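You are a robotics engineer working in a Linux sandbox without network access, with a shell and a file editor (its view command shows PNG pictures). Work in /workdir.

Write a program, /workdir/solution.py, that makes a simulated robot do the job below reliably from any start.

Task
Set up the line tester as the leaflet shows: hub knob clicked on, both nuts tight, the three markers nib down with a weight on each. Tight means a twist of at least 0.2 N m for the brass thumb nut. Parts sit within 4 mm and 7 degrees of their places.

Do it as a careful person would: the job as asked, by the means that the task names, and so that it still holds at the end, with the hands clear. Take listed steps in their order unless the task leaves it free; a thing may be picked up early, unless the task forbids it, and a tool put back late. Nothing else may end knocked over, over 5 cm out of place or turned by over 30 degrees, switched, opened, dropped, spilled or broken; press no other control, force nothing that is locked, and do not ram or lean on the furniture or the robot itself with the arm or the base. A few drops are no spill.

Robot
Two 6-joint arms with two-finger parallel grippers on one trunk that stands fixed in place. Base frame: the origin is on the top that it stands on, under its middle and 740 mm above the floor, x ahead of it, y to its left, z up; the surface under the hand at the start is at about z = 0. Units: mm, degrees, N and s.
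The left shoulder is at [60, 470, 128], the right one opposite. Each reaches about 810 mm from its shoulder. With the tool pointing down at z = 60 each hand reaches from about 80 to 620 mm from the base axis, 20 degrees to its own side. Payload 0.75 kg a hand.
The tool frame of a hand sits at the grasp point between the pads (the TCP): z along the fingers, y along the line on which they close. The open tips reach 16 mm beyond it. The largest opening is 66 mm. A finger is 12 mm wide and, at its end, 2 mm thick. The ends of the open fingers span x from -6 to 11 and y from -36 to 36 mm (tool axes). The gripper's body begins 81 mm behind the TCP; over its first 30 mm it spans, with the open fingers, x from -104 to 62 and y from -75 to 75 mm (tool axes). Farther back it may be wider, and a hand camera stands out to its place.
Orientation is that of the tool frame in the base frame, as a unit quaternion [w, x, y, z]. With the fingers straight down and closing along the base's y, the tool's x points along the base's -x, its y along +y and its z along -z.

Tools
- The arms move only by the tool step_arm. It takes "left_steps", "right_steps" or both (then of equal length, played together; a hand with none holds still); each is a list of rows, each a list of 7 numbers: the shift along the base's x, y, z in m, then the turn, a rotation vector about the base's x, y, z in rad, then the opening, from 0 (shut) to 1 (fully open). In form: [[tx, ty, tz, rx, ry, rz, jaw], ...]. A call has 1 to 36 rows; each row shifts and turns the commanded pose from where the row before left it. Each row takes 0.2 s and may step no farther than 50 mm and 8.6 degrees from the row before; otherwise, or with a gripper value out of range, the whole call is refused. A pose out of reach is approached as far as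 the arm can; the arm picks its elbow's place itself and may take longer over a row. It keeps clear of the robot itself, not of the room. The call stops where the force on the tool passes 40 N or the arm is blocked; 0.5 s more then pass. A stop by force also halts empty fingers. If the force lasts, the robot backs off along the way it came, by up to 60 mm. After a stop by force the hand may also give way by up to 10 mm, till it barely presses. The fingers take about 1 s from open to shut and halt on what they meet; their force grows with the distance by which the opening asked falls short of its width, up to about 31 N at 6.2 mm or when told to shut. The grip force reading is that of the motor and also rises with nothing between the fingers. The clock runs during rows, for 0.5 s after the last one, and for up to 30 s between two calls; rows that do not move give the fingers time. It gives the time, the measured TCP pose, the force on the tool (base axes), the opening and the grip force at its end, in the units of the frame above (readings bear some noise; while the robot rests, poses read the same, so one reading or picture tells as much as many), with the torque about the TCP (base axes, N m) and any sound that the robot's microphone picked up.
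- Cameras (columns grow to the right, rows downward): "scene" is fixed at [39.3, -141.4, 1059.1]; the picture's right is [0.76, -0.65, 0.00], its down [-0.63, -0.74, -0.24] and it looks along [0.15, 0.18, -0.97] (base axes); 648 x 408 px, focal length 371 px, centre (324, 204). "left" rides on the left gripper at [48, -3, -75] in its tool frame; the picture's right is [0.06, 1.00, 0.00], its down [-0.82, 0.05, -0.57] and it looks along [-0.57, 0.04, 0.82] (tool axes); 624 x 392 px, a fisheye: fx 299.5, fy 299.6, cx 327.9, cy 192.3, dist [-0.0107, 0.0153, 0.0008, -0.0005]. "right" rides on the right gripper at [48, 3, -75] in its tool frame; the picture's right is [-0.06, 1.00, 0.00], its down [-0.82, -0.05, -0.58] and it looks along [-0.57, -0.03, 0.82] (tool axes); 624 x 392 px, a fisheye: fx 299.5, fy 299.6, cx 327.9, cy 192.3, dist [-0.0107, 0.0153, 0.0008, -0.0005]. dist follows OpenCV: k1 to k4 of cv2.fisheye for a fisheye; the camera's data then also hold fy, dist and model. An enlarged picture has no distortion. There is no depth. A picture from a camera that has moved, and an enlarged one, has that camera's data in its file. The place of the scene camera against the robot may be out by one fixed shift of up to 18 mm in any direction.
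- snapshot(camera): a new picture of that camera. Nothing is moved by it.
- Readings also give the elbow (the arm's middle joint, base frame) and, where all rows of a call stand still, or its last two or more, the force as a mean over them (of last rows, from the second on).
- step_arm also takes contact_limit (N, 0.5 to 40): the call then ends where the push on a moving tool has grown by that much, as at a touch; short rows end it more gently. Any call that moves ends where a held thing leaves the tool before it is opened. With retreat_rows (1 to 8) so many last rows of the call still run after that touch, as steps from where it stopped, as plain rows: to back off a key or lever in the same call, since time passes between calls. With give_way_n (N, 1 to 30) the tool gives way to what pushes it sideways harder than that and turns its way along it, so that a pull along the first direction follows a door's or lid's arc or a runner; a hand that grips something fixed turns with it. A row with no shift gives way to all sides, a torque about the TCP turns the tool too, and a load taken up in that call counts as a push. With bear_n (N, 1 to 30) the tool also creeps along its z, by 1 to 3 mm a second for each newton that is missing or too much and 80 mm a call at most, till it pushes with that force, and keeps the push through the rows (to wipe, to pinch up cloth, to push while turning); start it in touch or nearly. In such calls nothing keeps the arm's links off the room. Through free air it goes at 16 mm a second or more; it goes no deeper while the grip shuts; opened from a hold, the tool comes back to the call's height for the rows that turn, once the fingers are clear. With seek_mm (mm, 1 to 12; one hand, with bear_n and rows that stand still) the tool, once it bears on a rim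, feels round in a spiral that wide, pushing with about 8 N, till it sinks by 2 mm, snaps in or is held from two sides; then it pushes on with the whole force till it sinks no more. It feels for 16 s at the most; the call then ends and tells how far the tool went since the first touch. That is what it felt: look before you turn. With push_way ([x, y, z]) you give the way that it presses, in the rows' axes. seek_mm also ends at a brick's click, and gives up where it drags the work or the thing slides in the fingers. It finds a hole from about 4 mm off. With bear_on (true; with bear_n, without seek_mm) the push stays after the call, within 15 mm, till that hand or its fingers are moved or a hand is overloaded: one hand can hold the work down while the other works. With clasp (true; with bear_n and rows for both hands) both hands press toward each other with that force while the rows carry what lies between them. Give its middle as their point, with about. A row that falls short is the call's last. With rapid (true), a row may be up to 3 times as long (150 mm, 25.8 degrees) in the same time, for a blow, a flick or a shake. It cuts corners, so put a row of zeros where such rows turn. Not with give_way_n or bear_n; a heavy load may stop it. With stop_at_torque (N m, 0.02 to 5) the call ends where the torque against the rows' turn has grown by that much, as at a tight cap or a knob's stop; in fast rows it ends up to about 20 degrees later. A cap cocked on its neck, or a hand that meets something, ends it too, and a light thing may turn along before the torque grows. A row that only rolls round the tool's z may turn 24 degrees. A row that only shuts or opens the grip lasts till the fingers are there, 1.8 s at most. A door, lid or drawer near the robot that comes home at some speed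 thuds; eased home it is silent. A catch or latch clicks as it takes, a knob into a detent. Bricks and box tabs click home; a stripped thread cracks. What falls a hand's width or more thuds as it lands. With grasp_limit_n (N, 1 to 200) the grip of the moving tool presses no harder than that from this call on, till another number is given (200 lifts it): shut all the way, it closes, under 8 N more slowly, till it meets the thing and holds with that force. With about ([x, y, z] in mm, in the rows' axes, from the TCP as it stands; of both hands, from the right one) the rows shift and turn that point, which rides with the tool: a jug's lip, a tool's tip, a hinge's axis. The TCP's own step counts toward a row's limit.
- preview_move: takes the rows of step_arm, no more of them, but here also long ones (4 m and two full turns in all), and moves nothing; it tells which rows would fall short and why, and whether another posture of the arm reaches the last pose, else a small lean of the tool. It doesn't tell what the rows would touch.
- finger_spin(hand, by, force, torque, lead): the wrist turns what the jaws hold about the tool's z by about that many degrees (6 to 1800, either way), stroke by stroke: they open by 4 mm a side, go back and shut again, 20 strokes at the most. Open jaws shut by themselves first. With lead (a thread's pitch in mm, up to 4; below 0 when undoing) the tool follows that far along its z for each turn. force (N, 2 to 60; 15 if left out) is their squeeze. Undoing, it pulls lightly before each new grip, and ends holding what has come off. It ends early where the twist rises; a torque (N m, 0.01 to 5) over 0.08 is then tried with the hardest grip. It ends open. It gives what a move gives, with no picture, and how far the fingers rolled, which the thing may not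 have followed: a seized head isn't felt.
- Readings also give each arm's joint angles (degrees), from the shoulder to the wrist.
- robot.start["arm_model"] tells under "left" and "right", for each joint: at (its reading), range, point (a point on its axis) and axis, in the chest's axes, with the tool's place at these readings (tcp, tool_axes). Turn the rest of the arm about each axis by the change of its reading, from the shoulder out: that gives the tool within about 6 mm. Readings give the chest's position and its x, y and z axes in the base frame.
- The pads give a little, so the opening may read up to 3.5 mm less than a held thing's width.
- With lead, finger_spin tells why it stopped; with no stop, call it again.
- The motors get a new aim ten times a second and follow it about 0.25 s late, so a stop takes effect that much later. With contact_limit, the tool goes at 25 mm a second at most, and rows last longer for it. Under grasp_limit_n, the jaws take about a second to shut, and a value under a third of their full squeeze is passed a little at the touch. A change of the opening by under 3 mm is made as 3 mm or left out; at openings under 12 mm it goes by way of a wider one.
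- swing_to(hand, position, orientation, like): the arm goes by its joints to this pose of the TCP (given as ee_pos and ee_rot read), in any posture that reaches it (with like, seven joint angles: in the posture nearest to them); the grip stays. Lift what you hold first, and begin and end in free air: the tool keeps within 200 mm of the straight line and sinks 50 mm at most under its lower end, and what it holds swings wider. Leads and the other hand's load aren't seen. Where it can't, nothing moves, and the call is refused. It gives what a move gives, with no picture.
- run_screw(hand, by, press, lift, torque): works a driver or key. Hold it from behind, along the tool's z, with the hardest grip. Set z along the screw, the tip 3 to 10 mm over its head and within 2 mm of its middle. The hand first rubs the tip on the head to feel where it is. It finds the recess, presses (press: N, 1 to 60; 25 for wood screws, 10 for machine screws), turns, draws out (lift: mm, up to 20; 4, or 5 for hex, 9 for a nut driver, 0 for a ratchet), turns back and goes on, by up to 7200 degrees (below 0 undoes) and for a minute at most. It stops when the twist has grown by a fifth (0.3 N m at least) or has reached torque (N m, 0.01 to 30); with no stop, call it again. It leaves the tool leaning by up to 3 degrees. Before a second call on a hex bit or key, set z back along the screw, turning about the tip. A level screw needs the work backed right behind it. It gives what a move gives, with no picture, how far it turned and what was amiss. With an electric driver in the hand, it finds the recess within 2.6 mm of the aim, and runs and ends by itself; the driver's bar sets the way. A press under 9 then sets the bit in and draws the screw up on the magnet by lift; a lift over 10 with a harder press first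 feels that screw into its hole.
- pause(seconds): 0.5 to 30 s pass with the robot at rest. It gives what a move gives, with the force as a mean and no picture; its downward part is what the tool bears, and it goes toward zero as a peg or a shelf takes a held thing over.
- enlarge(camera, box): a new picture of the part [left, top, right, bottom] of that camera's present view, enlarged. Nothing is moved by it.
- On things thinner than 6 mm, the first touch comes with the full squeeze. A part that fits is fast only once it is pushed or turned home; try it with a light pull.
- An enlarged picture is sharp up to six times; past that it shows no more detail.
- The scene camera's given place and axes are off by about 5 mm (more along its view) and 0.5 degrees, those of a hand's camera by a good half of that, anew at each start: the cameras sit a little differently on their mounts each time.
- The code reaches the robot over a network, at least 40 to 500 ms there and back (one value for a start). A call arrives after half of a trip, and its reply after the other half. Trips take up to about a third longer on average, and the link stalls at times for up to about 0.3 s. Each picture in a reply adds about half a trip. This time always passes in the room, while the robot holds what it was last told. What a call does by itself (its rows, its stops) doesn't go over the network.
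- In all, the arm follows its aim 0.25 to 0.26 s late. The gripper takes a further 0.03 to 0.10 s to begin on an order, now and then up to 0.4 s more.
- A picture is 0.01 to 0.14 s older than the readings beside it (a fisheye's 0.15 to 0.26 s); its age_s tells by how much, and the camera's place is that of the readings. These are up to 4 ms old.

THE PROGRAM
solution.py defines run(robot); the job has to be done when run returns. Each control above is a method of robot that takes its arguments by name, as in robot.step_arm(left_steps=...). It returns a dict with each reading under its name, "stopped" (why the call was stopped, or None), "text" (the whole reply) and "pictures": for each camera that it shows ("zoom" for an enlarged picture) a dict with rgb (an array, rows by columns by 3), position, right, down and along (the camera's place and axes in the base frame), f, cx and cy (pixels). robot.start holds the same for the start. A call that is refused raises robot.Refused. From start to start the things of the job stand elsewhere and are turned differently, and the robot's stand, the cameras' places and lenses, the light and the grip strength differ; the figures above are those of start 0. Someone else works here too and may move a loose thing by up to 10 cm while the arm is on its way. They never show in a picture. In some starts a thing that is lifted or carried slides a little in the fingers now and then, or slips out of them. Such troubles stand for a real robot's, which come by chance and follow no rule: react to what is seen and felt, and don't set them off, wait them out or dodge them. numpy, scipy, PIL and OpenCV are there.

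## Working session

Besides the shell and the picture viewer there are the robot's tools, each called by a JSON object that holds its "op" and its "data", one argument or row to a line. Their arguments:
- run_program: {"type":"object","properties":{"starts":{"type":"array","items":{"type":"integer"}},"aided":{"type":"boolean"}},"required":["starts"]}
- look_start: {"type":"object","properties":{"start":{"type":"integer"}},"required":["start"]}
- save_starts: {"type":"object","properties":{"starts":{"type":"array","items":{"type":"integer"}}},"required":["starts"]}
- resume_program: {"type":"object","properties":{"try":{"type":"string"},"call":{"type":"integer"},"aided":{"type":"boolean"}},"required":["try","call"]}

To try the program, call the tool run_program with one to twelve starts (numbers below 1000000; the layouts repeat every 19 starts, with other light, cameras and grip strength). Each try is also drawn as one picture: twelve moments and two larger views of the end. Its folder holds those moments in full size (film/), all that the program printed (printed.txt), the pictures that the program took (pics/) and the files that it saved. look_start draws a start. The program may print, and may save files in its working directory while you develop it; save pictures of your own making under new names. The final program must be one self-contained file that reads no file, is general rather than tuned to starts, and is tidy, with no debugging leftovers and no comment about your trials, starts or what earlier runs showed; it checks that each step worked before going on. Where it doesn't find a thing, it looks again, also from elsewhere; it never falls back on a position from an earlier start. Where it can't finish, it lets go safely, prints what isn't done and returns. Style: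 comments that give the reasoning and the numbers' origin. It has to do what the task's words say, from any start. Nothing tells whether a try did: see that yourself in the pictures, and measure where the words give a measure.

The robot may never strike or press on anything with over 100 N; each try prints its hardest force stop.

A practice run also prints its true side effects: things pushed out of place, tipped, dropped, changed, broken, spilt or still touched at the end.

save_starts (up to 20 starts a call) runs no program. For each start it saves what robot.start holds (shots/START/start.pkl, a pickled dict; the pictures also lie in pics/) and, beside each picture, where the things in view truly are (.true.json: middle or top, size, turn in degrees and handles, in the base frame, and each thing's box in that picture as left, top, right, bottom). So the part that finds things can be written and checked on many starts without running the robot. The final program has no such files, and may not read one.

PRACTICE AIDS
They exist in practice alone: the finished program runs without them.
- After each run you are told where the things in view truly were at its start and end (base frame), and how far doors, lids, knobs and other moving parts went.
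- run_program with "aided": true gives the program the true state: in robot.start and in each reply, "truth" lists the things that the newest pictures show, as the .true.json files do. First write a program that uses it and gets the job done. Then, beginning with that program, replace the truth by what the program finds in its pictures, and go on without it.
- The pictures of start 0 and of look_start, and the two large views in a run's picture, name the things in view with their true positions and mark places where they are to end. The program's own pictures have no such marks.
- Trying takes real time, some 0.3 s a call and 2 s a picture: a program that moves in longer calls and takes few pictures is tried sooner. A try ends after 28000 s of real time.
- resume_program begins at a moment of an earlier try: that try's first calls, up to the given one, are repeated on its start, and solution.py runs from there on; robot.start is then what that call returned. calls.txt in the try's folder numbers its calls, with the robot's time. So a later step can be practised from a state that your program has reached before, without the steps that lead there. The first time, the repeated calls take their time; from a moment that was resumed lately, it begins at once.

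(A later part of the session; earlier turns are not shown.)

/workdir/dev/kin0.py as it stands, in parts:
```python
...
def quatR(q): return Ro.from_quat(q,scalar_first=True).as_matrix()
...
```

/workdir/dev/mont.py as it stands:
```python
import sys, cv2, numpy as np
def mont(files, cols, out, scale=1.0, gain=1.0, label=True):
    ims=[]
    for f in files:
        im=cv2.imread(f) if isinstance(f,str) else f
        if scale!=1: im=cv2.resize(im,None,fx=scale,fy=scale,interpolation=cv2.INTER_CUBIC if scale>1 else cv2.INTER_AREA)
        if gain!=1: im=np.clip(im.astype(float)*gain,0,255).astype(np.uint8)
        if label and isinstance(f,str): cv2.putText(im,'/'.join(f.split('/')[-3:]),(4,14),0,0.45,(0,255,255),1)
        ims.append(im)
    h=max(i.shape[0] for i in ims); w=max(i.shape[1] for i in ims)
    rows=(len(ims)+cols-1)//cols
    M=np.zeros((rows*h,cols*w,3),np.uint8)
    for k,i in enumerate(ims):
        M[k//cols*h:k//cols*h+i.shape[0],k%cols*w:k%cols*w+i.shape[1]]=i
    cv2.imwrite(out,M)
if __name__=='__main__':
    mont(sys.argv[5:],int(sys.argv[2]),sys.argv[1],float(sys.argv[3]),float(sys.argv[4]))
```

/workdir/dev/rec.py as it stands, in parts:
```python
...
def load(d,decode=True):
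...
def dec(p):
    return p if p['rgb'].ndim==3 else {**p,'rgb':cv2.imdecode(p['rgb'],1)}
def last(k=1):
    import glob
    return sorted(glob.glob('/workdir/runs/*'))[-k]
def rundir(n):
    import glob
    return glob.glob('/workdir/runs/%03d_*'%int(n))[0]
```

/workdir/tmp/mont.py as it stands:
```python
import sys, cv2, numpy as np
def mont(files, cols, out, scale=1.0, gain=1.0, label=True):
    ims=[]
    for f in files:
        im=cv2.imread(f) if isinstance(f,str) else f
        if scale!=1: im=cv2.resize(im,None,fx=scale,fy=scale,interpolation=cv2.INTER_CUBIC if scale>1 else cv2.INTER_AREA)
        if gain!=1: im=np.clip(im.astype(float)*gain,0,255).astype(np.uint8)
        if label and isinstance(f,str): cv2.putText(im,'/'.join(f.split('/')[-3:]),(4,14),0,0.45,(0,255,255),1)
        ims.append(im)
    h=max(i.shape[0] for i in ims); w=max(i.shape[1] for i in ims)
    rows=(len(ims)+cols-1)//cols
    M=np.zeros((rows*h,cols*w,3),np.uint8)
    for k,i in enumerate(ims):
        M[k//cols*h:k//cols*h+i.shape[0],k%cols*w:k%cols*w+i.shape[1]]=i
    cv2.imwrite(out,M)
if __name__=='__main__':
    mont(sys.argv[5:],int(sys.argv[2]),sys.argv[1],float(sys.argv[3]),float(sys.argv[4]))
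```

{"op": "run_program", "data": {
  "starts": [5]
}}

```text
start 5: the program ran to its end; ended at 407 s after 278 calls; force stops 0; side effects: none; picture: runs/004_start5/film.png
truly, at the start (base frame, mm): bearing ring middle [315.0, -200.0, 13.0], turned 172.0 degrees; black turntable middle [395.0, 296.0, 24.0], turned 90.0 degrees; round test card middle [409.0, -300.0, 40.0], turned -90.0 degrees; spacer sleeve middle [282.0, -300.0, 38.0], turned 73.0 degrees; spacer sleeve middle [416.0, -440.0, 10.0], turned -1.0 degrees; yellow bridge middle [209.0, -30.0, 25.0], turned -90.0 degrees; guide bush middle [214.0, -205.0, 23.0], turned -90.0 degrees; black sample marker middle [268.0, 245.0, 82.0], turned -90.0 degrees; steel weight middle [485.0, 136.0, 20.0], turned -100.0 degrees; guide bush middle [321.0, -254.0, 23.0], turned -161.0 degrees; blue sample marker middle [268.0, 186.0, 82.0], turned -90.0 degrees; steel weight middle [277.0, 369.0, 12.0], turned -3.0 degrees; guide bush middle [232.0, -262.0, 23.0], turned 26.0 degrees; red sample marker middle [268.0, 305.0, 82.0], turned -90.0 degrees; steel weight middle [194.0, 328.0, 20.0], turned 135.0 degrees; red hub knob middle [214.0, -375.0, 21.0], turned -90.0 degrees
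truly, at the end (base frame, mm): bearing ring middle [315.0, -200.0, 13.0], turned 172.0 degrees; black turntable middle [395.0, 296.0, 24.0], turned 90.0 degrees; round test card middle [409.0, -300.0, 40.0], turned -90.0 degrees; spacer sleeve middle [282.0, -300.0, 38.0], turned 73.0 degrees; spacer sleeve middle [416.0, -440.0, 10.0], turned -1.0 degrees; yellow bridge middle [209.0, -30.0, 25.0], turned -90.0 degrees; guide bush middle [214.0, -205.0, 23.0], turned -90.0 degrees; black sample marker middle [268.0, 245.0, 82.0], turned -90.0 degrees; steel weight middle [485.0, 136.0, 20.0], turned -100.0 degrees; guide bush middle [321.0, -254.0, 23.0], turned -161.0 degrees; blue sample marker middle [271.0, 185.0, 82.0], turned -94.0 degrees; steel weight middle [277.0, 369.0, 12.0], turned -3.0 degrees; guide bush middle [232.0, -262.0, 23.0], turned 26.0 degrees; red sample marker middle [268.0, 305.0, 82.0], turned -90.0 degrees; steel weight middle [194.0, 328.0, 20.0], turned 135.0 degrees; red hub knob middle [214.0, -375.0, 21.0], turned -90.0 degrees
[300, -40, 360, 20] -40 is not a number from 0 to 392
[300, -40, 360, 20] -40 is not a number from 0 to 392
```

```bash
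cd /workdir; cat > tmp/a.py <<'E'
import sys; sys.path.insert(0,'/workdir/dev')
from rec import *; from kin0 import *
np.set_printoptions(precision=2,suppress=True,linewidth=200)
L=load(last(),False)
n=0
for name,k,r,dt in L:
    if name=='swing_to': h=k['hand']; p=np.array(k['position']); R=quatR(k['orientation'])
    elif name=='step_arm':
        for row in k[h+'_steps']: p=p+np.array(row[:3])*1000; R=Ro.from_rotvec(row[3:6]).as_matrix()@R
    else: continue
    n+=1
    if h=='left' or 1<n<7 or 16<n<29: continue
    qc=ik(h,p,R); qm=ik(h,np.array(r[h+'_ee_pos']),quatR(r[h+'_ee_rot']))
    if n<30: print(np.degrees(qm),np.degrees(qm-qc),np.array(r[h+'_ee_pos'])-p,r['stopped'] or '')
    elif n<102:
        j=(n-30)//12; print('%.2f/%.2f'%(np.degrees(qm[j]),np.degrees(qm-qc)[j]),end=' ' if (n-30)%12<11 else '\n')
E
python3 tmp/a.py
```

```text
[54.66 23.04 58.96  0.11 99.63 54.33] [ 0.05  0.52  0.57  0.11  0.54 -0.28] [-2.1 -1.6 -7.1] 
[ 56.53  31.69  53.27  -2.43  93.58 -55.25] [-0.12  0.56  0.54  0.16  0.22  0.36] [-0.57 -1.86 -7.94] 
[ 50.92  15.49  76.19 -10.29  95.51  84.13] [ 0.12  1.52  0.21 -0.06 -0.23 -0.09] [  0.87   2.06 -11.96] 
[ 57.45  50.61  12.99  -9.2  120.72  29.18] [-2.1  -2.32  1.76 -1.85  1.54 25.52] [-10.11 -65.1   -9.23] 
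[51.64  1.84 99.01  1.92 68.91 10.71] [-3.54 -9.39 14.61 -1.15 -3.21 25.61] [-10.07 -64.65 -13.27] 
[53.92 17.41 68.71 -8.98 99.33 11.24] [ -2.7  -15.82  27.61  -1.53 -11.1   26.91] [-11.49 -65.77  -9.47] 
[47.57 15.32 79.73  2.98 85.56 60.08] [-3.68 -9.77 17.79 -1.08 -4.71 24.11] [-10.93 -64.2  -15.28] 
[ 32.42 -14.93 108.81   4.81  74.03  42.9 ] [-7.9  -7.42  8.68  0.47  1.54 20.61] [-10.74 -65.04  -8.73] 
[ 49.3   22.3   66.29   4.32 101.02  12.75] [ -3.04 -16.06  28.69  -2.45 -11.18  23.9 ] [-12.57 -65.58  -8.62] 
[ 47.55  -4.52  99.35  -6.85  95.54 100.94] [-5.34 -8.43 12.03 -0.53 -1.49 23.39] [-10.04 -62.36  -8.92] 
[ 59.49  15.85  75.38  -3.57  82.59 114.12] [ -2.89 -12.76  21.47   0.86  -5.79  25.93] [-12.47 -67.32  -9.57] 
[52.11 21.5  74.9  -0.62 86.72 80.54] [ -3.27 -10.92  21.2   -0.62  -7.18  25.16] [-10.3 -64.1 -17.5] 
52.37/-3.25 52.69/-3.18 52.82/-3.31 52.82/-3.06 52.53/-3.10 52.32/-3.06 52.02/-3.11 51.75/-3.12 51.41/-3.21 51.60/-3.28 51.82/-3.31 52.18/-3.19
21.45/-11.22 21.49/-11.43 21.52/-11.65 21.47/-11.45 21.51/-11.16 21.51/-10.91 21.10/-11.07 21.16/-10.76 20.70/-10.97 20.74/-11.17 20.74/-11.43 20.69/-11.73
75.18/21.23 75.22/21.03 75.64/21.20 75.64/21.45 75.61/21.66 75.54/21.85 75.07/21.62 75.15/21.96 74.83/21.88 74.77/21.58 74.77/21.33 74.72/21.03
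-0.27/-0.97 0.60/-0.80 1.15/-0.95 0.85/-0.55 0.13/-0.57 -0.74/-0.74 -1.10/-0.40 -1.93/-0.53 -2.76/-0.66 -2.38/-0.98 -1.57/-0.87 -0.84/-0.84
87.08/-7.51 88.06/-7.23 88.45/-7.55 88.66/-6.63 87.79/-6.80 87.10/-6.80 86.35/-6.84 85.23/-7.26 84.93/-6.87 85.36/-7.13 85.63/-7.56 86.95/-6.94
81.20/25.12 81.80/25.02 82.43/24.95 82.43/25.65 81.50/25.43 80.74/25.37 80.20/25.53 79.40/25.43 79.03/25.75 79.03/25.05 79.94/25.26 80.65/25.28
```

```bash
cd /workdir; cat > tmp/a.py <<'E'
import sys; sys.path.insert(0,'/workdir/dev')
from rec import *; from kin0 import *
np.set_printoptions(precision=2,suppress=True,linewidth=200)
L=load(last(),False)
n=0
for i,(name,k,r,dt) in enumerate(L):
    if name=='swing_to': h=k['hand']; p=np.array(k['position']); R=quatR(k['orientation'])
    elif name=='step_arm':
        for row in k[h+'_steps']: p=p+np.array(row[:3])*1000; R=Ro.from_rotvec(row[3:6]).as_matrix()@R
    else:
        if name=='enlarge' and i<26 and isinstance(r,dict): z=r['pictures']['zoom']; print(i,k,z['f'],z['cx'],z['cy'])
        continue
    n+=1
    ex=[l for l in r['text'].split('\n') if not l.startswith(('left_','right_','time','chest')) and 'allow a turn' not in l]
    qc=ik(h,p,R); qm=ik(h,np.array(r[h+'_ee_pos']),quatR(r[h+'_ee_rot']))
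    if ex or r['stopped'] or (h=='left' and n%2): print(i,len(k.get(h+'_steps',[])),r['time'],np.degrees(qc),np.degrees(qm-qc),r['stopped'],ex)
E
python3 tmp/a.py
```

```text
1 {'camera': 'scene', 'box': [170, 140, 272, 204]} 3560.7 978.4 407.3
2 {'camera': 'scene', 'box': [270, 140, 372, 204]} 3560.7 343.1 407.3
3 {'camera': 'scene', 'box': [370, 140, 472, 204]} 3560.7 -292.2 407.3
4 {'camera': 'scene', 'box': [170, 200, 272, 264]} 3560.7 978.4 26.1
5 {'camera': 'scene', 'box': [270, 200, 372, 264]} 3560.7 343.1 26.1
6 {'camera': 'scene', 'box': [370, 200, 472, 264]} 3560.7 -292.2 26.1
7 {'camera': 'scene', 'box': [270, 150, 400, 240]} 2540.9 274.1 244.8
8 {'camera': 'scene', 'box': [170, 110, 500, 310]} 1100.6 302.4 192.2
11 {'camera': 'right', 'box': [120, 0, 530, 200]} 315.1 318.4 454.3
13 {'camera': 'right', 'box': [190, 100, 460, 250]} 620.8 319.6 353.4
15 {'camera': 'right', 'box': [190, 100, 460, 250]} 620.8 319.6 353.4
17 {'camera': 'right', 'box': [190, 100, 460, 250]} 620.8 319.6 353.4
19 {'camera': 'right', 'box': [190, 100, 460, 250]} 620.8 319.6 353.4
21 {'camera': 'right', 'box': [190, 100, 460, 250]} 620.8 319.6 353.4
24 {'camera': 'right', 'box': [300, 0, 360, 2]} 2327.8 292.6 2022.6
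25 {'camera': 'right', 'box': [0, 0, 624, 392]} 145.5 311.8 311.8
30 16 36.5 [ 59.55  52.93  11.23  -7.35 119.18   3.66] [-2.1  -2.32  1.76 -1.85  1.54 25.52] None ['right hand out of reach, approached as far as the arm can: row 8 (row 8: the arm is stretched; short by 12.0 mm and 5.0 degrees)']
217 0 297.3 [-58.47  39.28  29.78   0.   110.94 -58.47] [-0.2  -0.08  1.72 -0.03 -0.81  0.14] None []
222 1 303.1 [-58.47  39.28  29.78   0.   110.94 -58.47] [-0.17  0.49  0.47  0.09  0.06  0.1 ] None []
226 1 307.0 [-58.47  39.28  29.78   0.   110.94 -58.47] [-0.16  0.52  0.42  0.09  0.09 -0.01] None []
234 14 316.2 [-50.54  43.57  28.86  -5.6  115.65  13.53] [-0.18 -0.62  2.67  0.11 -1.33 -0.36] None []
238 19 326.2 [-50.87   9.28  86.12   3.66  85.18  47.55] [-0.15  1.64  0.12  0.18  0.08 -0.28] None []
242 11 332.1 [-58.94  53.4   11.23   2.2  117.2  -23.4 ] [-3.11 -3.45  5.62 -2.31 -4.05 25.41] None ['left hand out of reach, approached as far as the arm can: row 3 (row 3: the arm is stretched; short by 21.0 mm and 7.0 degrees)']
246 19 342.1 [-53.98  54.07  11.23   4.15 129.81 -56.81] [ -3.33 -26.93  51.96  -1.62 -27.39  24.17] None []
250 17 352.0 [-59.13  53.93  11.23   5.57 109.55 -64.6 ] [ -4.41 -28.52  56.54   0.65 -29.98  22.18] None []
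254 13 359.4 [-64.03  53.48  11.23   5.26 123.44  28.13] [-1.64 -3.85  5.8  -6.58 -1.69 20.15] None ['left hand out of reach, approached as far as the arm can: row 8 (row 8: the arm is stretched; short by 22.0 mm and 4.0 degrees)']
258 10 368.0 [-56.77  30.94  45.27   6.86 107.69 -27.03] [ -1.96 -23.92  43.4   -2.82 -21.8   21.49] None []
262 14 375.8 [-48.37  21.35  61.05   2.85  94.99 -71.15] [ -1.95 -22.73  37.28   1.49 -18.59  22.36] None []
266 11 383.5 [-56.67  30.38  50.24   3.54  92.18   2.16] [ -0.86 -22.25  39.87  -4.43 -18.87  24.49] None []
270 9 391.1 [-57.12  51.12  11.23   9.85 125.37  60.26] [ -0.73 -29.3   56.52  -6.81 -24.18  19.65] None []
274 10 398.3 [-62.02  50.16  11.23  11.84 123.22  36.3 ] [ -1.76 -32.99  62.53  -7.3  -28.1   17.38] None []
278 14 407.0 [-14.53 -14.5   95.62   0.    98.89 -14.53] [ 17.36 -16.73  18.83  -4.52  -4.19  42.59] None []
```

```bash
cd /workdir; cat > dev/show.py <<'E'
"""show.py RUN cols scale gamma idx... : montage of logged pictures -> tmp/m.png"""
import sys; sys.path.insert(0,'/workdir/dev')
from rec import *; from mont import mont
def gam(im,g): return (255*(im/255.)**g).astype(np.uint8)
if __name__=='__main__':
    L=load(rundir(sys.argv[1]),False); ims=[]; sc=float(sys.argv[3])
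    for a in sys.argv[5:]:
        p=dec(list(L[int(a)][2]['pictures'].values())[0]); im=gam(p['rgb'][...,::-1],float(sys.argv[4])).copy()
        im=cv2.resize(im,None,fx=sc,fy=sc,interpolation=cv2.INTER_AREA if sc<1 else cv2.INTER_CUBIC)
        cv2.putText(im,a,(4,14),0,0.5,(0,255,255),1); ims.append(im)
    mont(ims,int(sys.argv[2]),'/workdir/tmp/m.png')
E
python3 dev/show.py 4 3 1 0.55 13 15 19 25 11 24
```

```text
(no output)
```

View /workdir/tmp/m.png

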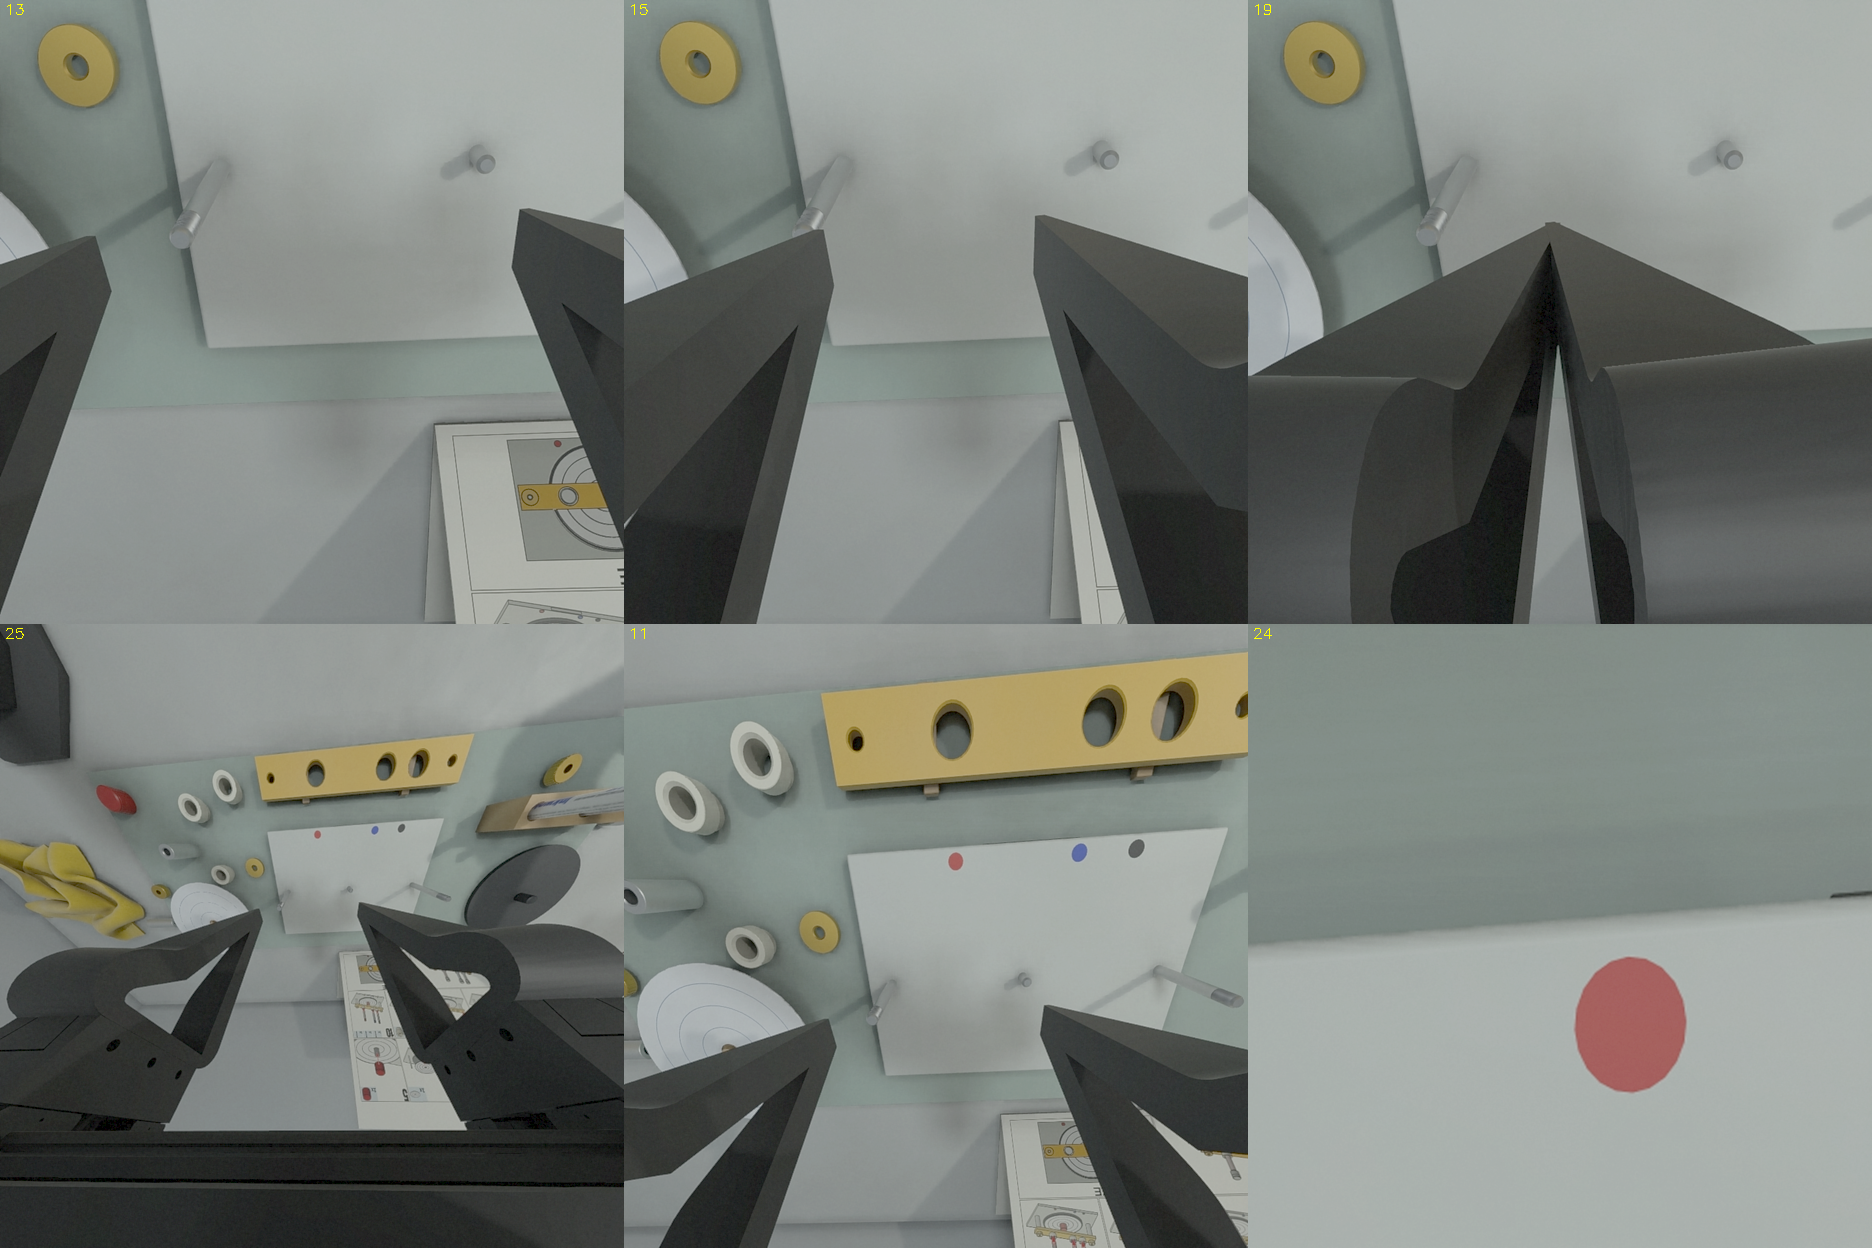

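```bash
cd /workdir; cat > tmp/a.py <<'E'
import sys; sys.path.insert(0,'/workdir/dev')
from rec import *; from kin0 import *
import json
np.set_printoptions(precision=1,suppress=True,linewidth=200)
def bp(f,u,v,z):
    c=json.load(open(f)); d=np.array(c['right'])*(u+.5-c['cx'])/c['f']+np.array(c['down'])*(v+.5-c['cy'])/c['f']+c['along']
    p=np.array(c['position']); return p+d*(z-p[2])/d[2]
f='runs/003_start5/pics/002_zoom.json'
for n,u,v,z in [('c',109,66,19),('c',556,58,19),('c',576,350,19),('c',107,358,19),('sf',336,203,19),('st',337,190,39),('pf',142,207,19),('pf',532,201,19),('pt',134,142,105),('pt',545,134,105),('d',212,341,19),('d',282,340,19),('d',437,338,19)]: print(n,bp(f,u,v,z))
g='runs/002_start5/pics/0%d_zoom.json'
for n,i,u,v,z in [('board',12,180,82,9),('board',14,1914-1296,54,9),('board',16,125,791-408,9),('board',19,998-648,1165-816,9),('card',14,1709-1296,197,41),('br',17,757-648,650-408,31),('br',17,757-648,739-408,31),('br',18,1417-1296,640-408,31),('br',18,1423-1296,729-408,31),('h',17,795-648,693-408,31),('h',17,890-648,692-408,31),('h',17,985-648,690-408,31),('h',17,1195-648,687-408,31),('h',18,1383-1296,684-408,31),('blk',16,177,579-408,69),('blk',16,542,573-408,69),('blk',16,545,501-408,69),('blk',16,202,625-408,9),('blk',16,555,619-408,9),('mk',16,324,461-408,151)]: print(n,bp(g%i,u,v,z))
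g='runs/002_start5/pics/0%02d_zoom.json'
for n,i,u,v,z in [('leaf',8,202,1186-816,0),('leaf',11,1876-1296,1163-816,0)]: print(n,bp(g%i,u,v,z))
for z in (150,200,250): print(bp(g%2,36,62,z),bp(g%4,1880-1296,36,z))
E
python3 tmp/a.py
```

```text
c [454.2  98.8  19. ]
c [ 454.  -173.1   19. ]
c [ 263.4 -172.2   19. ]
c [264.2  99.   19. ]
sf [359.8 -36.3  19. ]
st [359.  -36.4  39. ]
pf [359.6  78.8  19. ]
pf [ 358.6 -152.6   19. ]
pt [360.5  79.2 105. ]
pt [ 360.6 -152.   105. ]
d [273.4  38.2  19. ]
d [273.2  -2.3  19. ]
d [272.5 -92.1  19. ]
board [499.2 344.8   9. ]
board [ 497.9 -421.2    9. ]
board [177.4 346.5   9. ]
board [ 176.5 -419.6    9. ]
card [ 409.  -309.8   41. ]
br [228.2  95.5  31. ]
br [188.1  95.3  31. ]
br [ 227.2 -167.2   31. ]
br [ 187. -167.   31.]
h [208.4  79.2  31. ]
h [208.   38.7  31. ]
h [208.   -1.8  31. ]
h [207.5 -91.5  31. ]
h [ 207.6 -151.3   31. ]
blk [250.7 317.1  69. ]
blk [250.2 163.7  69. ]
blk [283.  163.2  69. ]
blk [252.5 318.5   9. ]
blk [252.  164.3   9. ]
mk [268.  242.9 151. ]
leaf [527.3 376.2   0. ]
leaf [526.7 -48.    0. ]
[774.3 413.6 150. ] [774.6 -53.4 150. ]
[732.2 397.5 200. ] [732.5 -50.7 200. ]
[690.1 381.3 250. ] [690.4 -48.  250. ]
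```

```bash
cd /workdir; cat > src/10_geometry.py <<'E'
import itertools

import cv2
import numpy as np
from scipy import ndimage
from scipy.spatial import ConvexHull
from scipy.spatial.transform import Rotation

# ---------------------------------------------------------------------------
# Poses and shapes. Lengths are in mm, angles in radians; a pose is a 4 x 4 matrix.
# ---------------------------------------------------------------------------

DEG = np.pi / 180
X, Y, Z = np.eye(3)


def unit(v):
    return v / (np.linalg.norm(v, axis=-1, keepdims=True) + 1e-12)


def length(v):
    return float(np.linalg.norm(v))


def rot(vector):
    return cv2.Rodrigues(np.asarray(vector, float))[0]


def rotvec(matrix):
    return Rotation.from_matrix(matrix).as_rotvec()


def pose(position=(0, 0, 0), axes=None):
    T = np.eye(4)
    T[:3, 3] = position
    if axes is not None:
        T[:3, :3] = axes
    return T


def shift(x=0, y=0, z=0):
    return pose((x, y, z))


def turn(vector):
    return pose(axes=rot(vector))


def inv(T):
    return pose(-T[:3, :3].T @ T[:3, 3], T[:3, :3].T)


def apply(T, points):
    return np.asarray(points, float) @ T[:3, :3].T + T[:3, 3]


def twist(motion, about):
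    """The rigid motion that turns by motion[3:] about a point and shifts by motion[:3]."""
    R = rot(motion[3:])
    return pose(about + motion[:3] - R @ about, R)


def difference(A, B):
    """Shift and rotation vector that lead from pose B to pose A."""
    return np.r_[A[:3, 3] - B[:3, 3], rotvec(A[:3, :3] @ B[:3, :3].T)]


def between(A, B, share):
    return twist(difference(B, A) * share, A[:3, 3]) @ A


def angle(a, b):
    return float(np.arccos(np.clip(unit(a) @ unit(b), -1, 1)))


def align(a, b):
    """The least rotation that takes direction a to direction b."""
    axis = np.cross(a, b)
    if length(axis) < 1e-9:
        axis = np.cross(a, X if abs(a[0]) < 0.9 else Y)
    return rot(unit(axis) * angle(a, b))


def circle(radius, z, count, at=(0, 0)):
    """Points and tangents of a level circle."""
    a = (np.arange(count) + 0.5) * 2 * np.pi / count
    c, s = np.cos(a), np.sin(a)
    return np.c_[at[0] + radius * c, at[1] + radius * s, np.full(count, z)], np.c_[-s, c, 0 * a]


def line(a, b, step):
    """Points and tangents of a straight edge, without its very ends."""
    count = int(np.clip(length(b - a) / step, 1, 70))
    share = (np.arange(count)[:, None] + 0.7) / (count + 0.4)
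    return a + share * (b - a), np.tile(unit(b - a), (count, 1))


def ring_count(radius, step):
    return int(np.clip(2 * np.pi * radius / step, 12, 120))


class Box:
    def __init__(self, low, high, seen=True):
        self.low, self.high, self.seen = np.array(low, float), np.array(high, float), seen
        self.hulls = [np.array(list(itertools.product(*zip(low, high))), float)]

    def edges(self, eye, step):
        """The rim of the top face; the foot lies in its own shadow and is left out."""
        if not self.seen:
            return []
        (x0, y0, _), (x1, y1, z) = self.low, self.high
        corners = np.array([[x0, y0, z], [x1, y0, z], [x1, y1, z], [x0, y1, z]])
        return [line(corners[k - 1], corners[k], step) for k in range(4)]

    def distance(self, points):
        beyond = np.maximum(self.low - points, points - self.high)
        return np.linalg.norm(np.maximum(beyond, 0), axis=1) + np.minimum(beyond.max(1), 0)


class Drum:
    """An upright cylinder whose rims may be bevelled."""

    def __init__(self, radius, foot, top, bevel=(0, 0), at=(0, 0), seen=True, foot_seen=True):
        self.radius, self.foot, self.top, self.bevel = radius, foot, top, bevel
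        self.at, self.seen, self.foot_seen = np.array(at, float), seen, foot_seen
        self.hulls = [np.vstack([circle(radius - 0.1, z, 14, at)[0]
                                 for z in (foot + bevel[0], top - bevel[1])])]

    def edges(self, eye, step):
        """Rims that border a face turned to the eye, and the two lines of the outline."""
        if not self.seen:
            return []
        r, found = self.radius, []
        ends = [(self.top, 1, self.bevel[1])] + [(self.foot, -1, self.bevel[0])] * self.foot_seen
        for z, up, bevel in ends:
            rims = [(r, z, (0, up), (1, 0))] if not bevel else [
                (r - bevel, z, (0, up), (1, up)), (r, z - up * bevel, (1, up), (1, 0))]
            for radius, height, *normals in rims:
                points, tangents = circle(radius, height, ring_count(radius, step), self.at)
                sight = eye - points
                outward = sight[:, 0] * tangents[:, 1] - sight[:, 1] * tangents[:, 0]
                shown = np.any([a * outward + b * sight[:, 2] > 0 for a, b in normals], axis=0)
                found.append((points[shown], tangents[shown]))
        toward = eye[:2] - self.at
        if length(toward) > 1.1 * r:
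            for side in (-1, 1):
                a = np.arctan2(toward[1], toward[0]) + side * np.arccos(r / length(toward))
                xy = self.at + r * np.array([np.cos(a), np.sin(a)])
                found.append(line(np.r_[xy, self.foot + self.bevel[0]], np.r_[xy, self.top - self.bevel[1]],
                                  step * length(eye - np.r_[xy, self.top]) / length(toward)))
        return found

    def distance(self, points):
        out = np.hypot(*(points[:, :2] - self.at).T) - self.radius
        over = np.maximum(self.foot - points[:, 2], points[:, 2] - self.top)
        return np.hypot(np.maximum(out, 0), np.maximum(over, 0)) + np.minimum(np.maximum(out, over), 0)


class Mark:
    """A circle on a face that looks up (1) or down (-1): a hole's mouth, or a printed dot."""

    hulls = []

    def __init__(self, radius, z, up=1, bevel=0, at=(0, 0)):
        self.radius, self.z, self.up, self.bevel, self.at = radius, z, up, bevel, np.array(at, float)

    def edges(self, eye, step):
        steep = unit(eye - np.r_[self.at, self.z])[2] * self.up
        count = ring_count(self.radius, step)
        found = [circle(self.radius + self.bevel, self.z, count, self.at)] if steep > 0.15 else []
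        # The inner rim of a 45 degree bevel shows all round only from more than 45 degrees.
        if self.bevel and steep > 0.72:
            found.append(circle(self.radius, self.z - self.up * self.bevel, count, self.at))
        return found


class Body:
    """A rigid thing: its shapes in its own frame, and where it is believed to be."""

    def __init__(self, shapes, T=None):
        self.shapes, self.T = shapes, np.eye(4) if T is None else T
        self.solids = [shape for shape in shapes if shape.hulls]
        self.planes = [np.unique(ConvexHull(shape.hulls[0]).equations.round(5), axis=0) for shape in self.solids]
        self.size = max(np.linalg.norm(shape.hulls[0], axis=1).max() for shape in self.solids)

    def edges(self, view, spacing=7):
        """Points on the edges that face the camera, some pixels apart, and their tangents."""
        eye = apply(inv(self.T), view.eye)
        step = max(length(eye), 60) * spacing / view.f
        points, tangents = [np.zeros((0, 3))], [np.zeros((0, 3))]
        for shape in self.shapes:
            found = shape.edges(eye, step)
            if found:
                p, t = map(np.vstack, zip(*found))
                free = np.ones(len(p), bool)
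                for solid, planes in zip(self.solids, self.planes):
                    if solid is not shape:
                        free &= ~blocked(planes, p, eye, 0.3 if shape.hulls else 3)
                points.append(p[free])
                tangents.append(t[free])
        return apply(self.T, np.vstack(points)), np.vstack(tangents) @ self.T[:3, :3].T

    def hides(self, points, eye, margin=0):
        back = inv(self.T)
        points, eye = apply(back, points), apply(back, eye)
        return np.any([blocked(planes - [0, 0, 0, margin], points, eye, 0.5 + 2 * margin)
                       for planes in self.planes], axis=0)

    def distance(self, points):
        local = apply(inv(self.T), points)
        return np.min([shape.distance(local) for shape in self.solids], axis=0)


def blocked(planes, points, eye, skip):
    """Whether a convex solid stands between each point and the eye, the first mm left aside."""
    sight = eye - points
    reach = np.linalg.norm(sight, axis=1)
    slope = (sight / reach[:, None]) @ planes[:, :3].T
    slope[np.abs(slope) < 1e-9] = 1e-9
    cut = -(points @ planes[:, :3].T + planes[:, 3]) / slope
    enters = np.where(slope < 0, cut, skip).max(1, initial=skip)
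    leaves = np.minimum(np.where(slope > 0, cut, 1e9).min(1, initial=1e9), reach)
    return leaves > enters + 0.2
E
cat > src/20_vision.py <<'E'
# ---------------------------------------------------------------------------
# Seeing: the known shapes are laid over the edges in a picture.
# ---------------------------------------------------------------------------

class View:
    """An enlarged (undistorted) picture and the pose of the camera that took it."""

    def __init__(self, picture):
        self.rgb = np.asarray(picture['rgb'], np.float32)
        # The square root evens out the contrast of dark and bright things.
        self.tone = cv2.GaussianBlur(np.sqrt(self.rgb / np.percentile(self.rgb, 70)) * 100, (0, 0), 0.6)
        self.tone = self.tone.astype(np.float32)
        axes = np.c_[picture['right'], picture['down'], picture['along']]
        self.T = pose(picture['position'], rot(rotvec(axes)))
        self.f = picture['f']
        self.centre = np.array([picture['cx'], picture['cy']]) - 0.5
        self.size = np.array(self.rgb.shape[1::-1])
        self.grain = max(0.12, float(np.median(np.abs(self.tone[:, 2:] - self.tone[:, :-2]))) / 2)
        self.screens = []  # parts of the robot that are in this picture

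    @property
    def eye(self):
        return self.T[:3, 3]

    def project(self, points):
        local = (points - self.eye) @ self.T[:3, :3]
        return self.f * local[..., :2] / np.maximum(local[..., 2:], 1e-3) + self.centre

    def ray(self, pixels):
        flat = (np.asarray(pixels, float) - self.centre) / self.f
        return unit(np.concatenate([flat, np.ones_like(flat[..., :1])], -1) @ self.T[:3, :3].T)

    def inside(self, pixels, border=3):
        return np.all((pixels > border) & (pixels < self.size - 1 - border), axis=-1)

    def shows(self, points, others=(), margin=0.0, border=3):
        """Which points are in the picture, and not behind the robot or other things."""
        shown = self.inside(self.project(points), border)
        for body in [*self.screens, *others]:
            index = np.flatnonzero(shown)
            rays, middle = unit(points[index] - self.eye), body.T[:3, 3] - self.eye
            index = index[np.linalg.norm(np.cross(rays, middle), axis=1) < body.size + margin]
            if len(index):
                shown[index] = ~body.hides(points[index], self.eye, margin)
        return shown

    def normals(self, points, tangents):
        pixels = self.project(points)
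        along = unit(self.project(points + 0.1 * tangents) - pixels)
        return pixels, along[..., ::-1] * [1, -1]

    def contrast(self, pixels, normals, reach):
        """Strength of the colour step across each edge, at each pixel up to reach from it."""
        across = np.arange(-reach - 1, reach + 2)[None, :, None] * normals[:, None]
        along = (normals[:, ::-1] * [1, -1])[:, None]
        tone = sum(sample(self.tone, pixels[:, None] + across + k * along) for k in (-2, -1, 0, 1, 2)) / 5
        return np.sqrt(np.mean((tone[:, 2:] - tone[:, :-2]) ** 2, axis=2)) / 2

    def edges_near(self, pixels, normals, reach):
        """Offsets (pixels) of the steps across each edge, and how sure each is (0 to 1)."""
        step = self.contrast(pixels, normals, reach + 3)
        before, here, after = step[:, 2:-4], step[:, 3:-3], step[:, 4:-2]
        peak = (here > before) & (here >= after)
        offset = np.arange(-reach, reach + 1) + np.clip(
            0.5 * (after - before) / (2 * here - before - after + 1e-6), -0.5, 0.5)
        # A true edge is sharp; shadows and shading fall off over more than three pixels.
        sharp = np.maximum(here - 0.8 * np.minimum(step[:, :-6], step[:, 6:]) - self.grain, 0)
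        return offset, peak * sharp ** 2 / (sharp ** 2 + (0.35 + self.grain) ** 2)


def sample(image, pixels):
    pixels = np.clip(pixels, -9, 9999).astype(np.float32)
    return cv2.remap(image, pixels[..., 0], pixels[..., 1], cv2.INTER_LINEAR, borderMode=cv2.BORDER_REPLICATE)


def visible_edges(view, bodies, others=(), spacing=7, margin=0.0):
    points, tangents = [np.zeros((0, 3))], [np.zeros((0, 3))]
    for body in bodies:
        p, t = body.edges(view, spacing)
        shown = view.shows(p, [b for b in (*bodies, *others) if b is not body], margin)
        points.append(p[shown])
        tangents.append(t[shown])
    return np.vstack(points), np.vstack(tangents)


class Fit:
    """The rigid motion that lays edges onto pictures.

    sights: (view, points, tangents) for each picture. freedom: one row (shift, turn about the
    point) for each way in which they may move, as long as the expected error. Every step near an
    edge draws on it, weighted by a bell whose width shrinks from blur to one pixel.
    """

    def __init__(self, sights, freedom, about, blur=4.0):
        freedom = np.array(freedom, float).reshape(-1, 6)
        sights = [sight for sight in sights if len(sight[1])]
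        self.amount, self.count = np.zeros(len(freedom)), sum(len(s[1]) for s in sights)
        self.motion, self.share, self.hits = np.eye(4), 0.0, np.zeros(0)
        information = np.eye(len(freedom))
        while sights:
            rates, offsets, sure = self.measure(sights, freedom, about, int(2.5 * blur) + 2)
            change = np.zeros(len(freedom))
            for _ in range(4):
                miss = offsets - (rates @ change)[:, None]
                pull = sure * np.exp(-0.5 * (miss / blur) ** 2)
                pull /= pull.sum(1, keepdims=True) + 0.15
                # Neighbouring points err alike, so each counts as good to 1.5 bell widths only.
                weight = 1 / (1.5 * blur) ** 2
                information = weight * (rates.T * pull.sum(1)) @ rates + np.eye(len(freedom))
                change += np.linalg.solve(
                    information, weight * rates.T @ (pull * miss).sum(1) - self.amount - change)
            self.amount += change
            self.motion = twist(self.amount @ freedom, about)
            if blur <= 0.8:
                self.hits = (sure * np.exp(-0.5 * (miss / 1.1) ** 4)).max(1)
                self.share = float(self.hits.mean())
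                break
            blur = max(0.8, blur * 0.62)
        self.spread = freedom.T @ np.linalg.inv(information) @ freedom  # covariance of shift and turn

    def measure(self, sights, freedom, about, reach):
        rates, offsets, sure = [], [], []
        for view, points, tangents in sights:
            moved = apply(self.motion, points)
            pixels, normals = view.normals(moved, tangents @ self.motion[:3, :3].T)
            local = (moved - view.eye) @ view.T[:3, :3]
            depth = np.maximum(local[:, 2:], 5)
            lean = (normals * local[:, :2]).sum(1, keepdims=True) / depth
            gain = (np.c_[normals, -lean] * view.f / depth) @ view.T[:3, :3].T
            rates.append(np.c_[gain, np.cross(moved - apply(self.motion, about), gain)] @ freedom.T)
            found = view.edges_near(pixels, normals, reach)
            offsets.append(found[0])
            sure.append(found[1] * view.inside(pixels)[:, None])
        return np.vstack(rates), np.vstack(offsets), np.vstack(sure)


def freedom(shifts=(), turns=()):
    return np.array([np.r_[s, 0, 0, 0] for s in shifts] + [np.r_[0, 0, 0, t] for t in turns], float)


def any_way(mm, degrees):
    return freedom(np.eye(3) * mm, np.eye(3) * degrees * DEG)


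def edge_maps(view, width):
    """For eight directions, how near each pixel is to an edge across that direction."""
    dx, dy = (cv2.Sobel(view.tone, cv2.CV_32F, *order) / 8 for order in ((1, 0), (0, 1)))
    xx, xy, yy = (cv2.GaussianBlur(m.mean(2), (0, 0), 0.7) for m in (dx * dx, dx * dy, dy * dy))
    power = np.hypot(xx - yy, 2 * xy)
    sure = power / (power + (0.6 + 2 * view.grain) ** 2)
    twice = np.arctan2(2 * xy, xx - yy)
    maps = []
    for k in range(8):
        one = (sure * np.maximum(np.cos(twice - k * np.pi / 4), 0) ** 4).astype(np.float32)
        one = cv2.dilate(one, np.ones((2 * int(width / 2) + 1,) * 2, np.uint8))
        maps.append(cv2.GaussianBlur(one, (0, 0), max(0.4, width / 2)))
    return np.array(maps)


def edge_scores(view, maps, pixels, normals):
    """How well edges at these pixels agree with the picture; 0 outside of it."""
    way = np.round(np.arctan2(normals[..., 1], normals[..., 0]) * 8 / np.pi).astype(int) % 8
    spot = np.round(np.clip(pixels, 0, view.size - 1)).astype(int)
    return maps[way, spot[..., 1], spot[..., 0]] * view.inside(pixels)


def search_turn(view, points, tangents, degrees, keep=4):
    """Turns of the scene about the camera, up to so many degrees, under which its edges fit best."""
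    step = max(4.0 / view.f, degrees * DEG / 12)
    maps = edge_maps(view, step * view.f * 1.3)
    pick = np.linspace(0, len(points) - 1, min(len(points), 250)).astype(int)
    sight, normals = points[pick] - view.eye, view.normals(points[pick], tangents[pick])[1]
    fine, coarse = (np.arange(-int(degrees * DEG / s), int(degrees * DEG / s) + 1) * s for s in (step, 1.5 * step))
    grid = np.stack(np.meshgrid(coarse, fine, fine, indexing='ij'), -1)[..., ::-1]
    grid = grid @ align(Z, unit(sight).mean(0)).T
    score = np.zeros(grid.shape[:3])
    for k, layer in enumerate(grid):
        turned = sight @ Rotation.from_rotvec(layer.reshape(-1, 3)).as_matrix().transpose(0, 2, 1)
        score[k] = edge_scores(view, maps, view.project(turned + view.eye), normals).mean(1).reshape(score.shape[1:])
    peaks = np.argwhere(score == ndimage.maximum_filter(score, 3))
    peaks = sorted(map(tuple, peaks), key=lambda index: -score[index])[:keep]
    return [twist(np.r_[0, 0, 0, grid[index]], view.eye) for index in peaks]
E
cat > dev/lib.py <<'E'
"""dev: load the src pieces into one namespace"""
import glob,sys
sys.path.insert(0,'/workdir/dev')
from rec import *
from mont import mont
for _f in sorted(glob.glob('/workdir/src/*.py')):
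    exec(compile(open(_f).read(),_f,'exec'))
np.set_printoptions(precision=2,suppress=True,linewidth=200)
def draw(view,points=None,hits=None,scale=1,g=0.7,text=''):
    im=np.clip(255*(view.rgb[...,::-1]/np.percentile(view.rgb,99.5))**g,0,255).astype(np.uint8)
    im=cv2.resize(im,None,fx=scale,fy=scale,interpolation=cv2.INTER_CUBIC if scale>=1 else cv2.INTER_AREA)
    if points is not None and len(points):
        for k,p in enumerate(np.clip((view.project(points)+.5)*scale-.5,-99,9999)):
            c=(0,255,0) if hits is None or hits[k]>0.4 else (0,0,255)
            cv2.circle(im,(int(round(p[0]*16)),int(round(p[1]*16))),12,c,-1,cv2.LINE_AA,4)
    cv2.putText(im,text,(4,14),0,0.5,(0,255,255),1)
    return im
def save(ims,cols=3): mont(ims,min(cols,len(ims)),'/workdir/tmp/m.png')
E
cat > tmp/geo0.py <<'E'
import sys; sys.path.insert(0,'/workdir/dev')
from lib import *
G=dict(pz=19,px0=-95,px1=95,py=135,bx0=-181,bx1=139,by0=-380,by1=380,post=115,pr=4,pt=105,pb=1,sr=4,st=39,sb=1,dx=-86,d1=74,d2=34,d3=-55,dr=5.5,brx=-150,bry=0,h1=74,h2=34,h3=-55,hr=12.3,hb=1,er=4.7,eb=1,cx=50,cy=-270,kx=-91,ky=275,kl=76,kw=16,kz=69)
def world(g):
    g=type('g',(),g); T=shift(359,-30,0)
    return [Body([Box((g.bx0,g.by0,0),(g.bx1,g.by1,9))],T),
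      Body([Box((g.px0,-g.py,9),(g.px1,g.py,g.pz)),Drum(g.sr,g.pz,g.st,(0,g.sb),foot_seen=False)]+[Drum(g.pr,g.pz,g.pt,(0,g.pb),(0,s*g.post),foot_seen=False) for s in(-1,1)]+[Mark(g.dr,g.pz,at=(g.dx,d)) for d in (g.d1,g.d2,g.d3)],T),
      Body([Box((-20,-130,19),(20,130,31))]+[Mark(g.hr,31,1,g.hb,(0,y)) for y in (g.h1,g.h2,g.h3)]+[Mark(g.er,31,1,g.eb,(0,y)) for y in (-g.post,g.post)],T@shift(g.brx,g.bry)),
      Body([Drum(80,39,41,foot_seen=False)],T@shift(g.cx,g.cy)),
      Body([Box((-g.kw,-g.kl,9),(g.kw,g.kl,g.kz))],T@shift(g.kx,g.ky))]
def vis(v,W):
    p,t=visible_edges(v,W)
    if hasattr(v,'mask'):
        u=np.round(v.project(p)).astype(int); k=~v.mask[u[:,1],u[:,0]]; p,t=p[k],t[k]
    return p,t
if __name__=='__main__':
    L=load(rundir(4),False); W=world(G); out={}; ims=[]
    import time
    for h in ('right','left'):
        idx=[i for i,e in enumerate(L) if e[0]=='enlarge' and e[1]=={'camera':h,'box':[120,0,530,200]}]
        st=np.array([dec(L[i][2]['pictures']['zoom'])['rgb'].mean(2) for i in idx[:23]])
        mask=ndimage.binary_dilation(np.percentile(st,70,axis=0)<45,iterations=4); out[h]=mask
        for i in idx:
            t0=time.time()
            v=View(dec(L[i][2]['pictures']['zoom'])); v.mask=mask; T0=v.T.copy(); best=None
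            for M in search_turn(v,*vis(v,W),7,3):
                v.T=inv(M)@T0
                for bl in (7,2):
                    p,t=vis(v,W); F=Fit([(v,p,t)],any_way(15,3),v.eye.copy(),bl); v.T=inv(F.motion)@v.T
                if best is None or F.share>best[0].share: best=F,v.T,p
            F,v.T,p=best; out[i]=(h,T0,v.T,F.share)
            if idx.index(i)<23 and idx.index(i)%2==0: print(i,difference(v.T,T0)*[1,1,1,57.3,57.3,57.3],'%.2f %d'%(F.share,F.count),np.sqrt(np.diag(F.spread))[:3],round(time.time()-t0,1))
            if idx.index(i) in (0,5,12): ims.append(draw(v,p,F.hits))
    pickle.dump(out,open('tmp/loc4.pkl','wb')); save(ims)
E
python3 tmp/geo0.py
```

```text
11 [ 3.79 -3.97  0.77  0.23  2.54 -0.18] 0.72 512 [0.36 0.32 0.13] 0.3
29 [ 3.51 -4.78 -0.38  0.49  2.43 -0.73] 0.74 222 [0.35 0.29 0.25] 0.2
33 [ 2.38 -2.95  0.05  0.36  2.65 -0.73] 0.72 465 [0.29 0.23 0.2 ] 0.3
37 [ 3.48 -2.76  0.61  0.45  2.41 -0.58] 0.80 312 [0.34 0.26 0.13] 0.3
41 [ 2.86 -4.15  1.11  0.62  2.66 -0.31] 0.79 453 [0.37 0.31 0.18] 0.3
45 [ 5.18 -4.8  -1.   -0.01  2.43 -0.56] 0.76 479 [0.33 0.24 0.15] 0.3
49 [ 0.41 -1.83 -1.23  0.11  2.76 -1.31] 0.82 242 [0.51 0.62 0.24] 0.2
53 [ 1.43 -2.26  0.22  0.96  2.45 -0.21] 0.75 505 [0.33 0.25 0.24] 0.3
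57 [-0.56 -1.33 -2.46  1.68  2.   -0.63] 0.72 472 [0.33 0.19 0.25] 0.3
61 [ 0.1  -2.43 -1.23  0.9   2.59 -0.93] 0.81 345 [0.38 0.35 0.2 ] 0.3
65 [ 4.02 -5.8   0.78  0.93  2.47 -0.21] 0.76 292 [0.38 0.32 0.18] 0.2
69 [ 2.82 -3.76  0.81  0.43  2.47 -0.36] 0.84 333 [0.32 0.26 0.14] 0.3
219 [ 6.06  6.08  1.94 -0.11  2.77  1.3 ] 0.68 514 [0.36 0.38 0.16] 0.3
237 [ 8.94  6.56  3.83 -0.54  3.55  1.02] 0.77 459 [0.24 0.29 0.16] 0.3
241 [ 2.7   4.93 -0.55  0.04  2.96  1.92] 0.73 537 [0.29 0.18 0.15] 0.3
245 [-3.01  5.34 -2.54 -0.92  3.3   2.85] 0.66 336 [0.34 0.31 0.27] 0.2
249 [-4.28  3.35 -0.46 -0.26  2.48  2.91] 0.70 366 [0.35 0.36 0.23] 0.3
253 [ 1.51  2.43  2.56 -0.59  3.61  2.48] 0.70 462 [0.27 0.32 0.37] 0.3
257 [ 3.18  2.8   1.89 -0.64  3.06  2.75] 0.69 373 [0.22 0.26 0.24] 0.2
261 [6.16 1.34 4.78 0.16 4.36 2.47] 0.75 370 [0.57 0.36 0.46] 0.2
265 [ 2.89  1.8   2.45 -0.67  3.41  2.59] 0.68 445 [0.23 0.26 0.3 ] 0.2
269 [-1.5   5.65 -2.68 -0.29  3.56  2.89] 0.68 221 [0.4  0.48 0.25] 0.2
273 [ 1.46  1.77  1.2  -0.42  4.09  2.36] 0.69 192 [0.5  0.52 0.58] 0.2
277 [ 5.62  2.78  3.48 -0.23  3.61  1.54] 0.75 496 [0.48 0.28 0.36] 0.3
```

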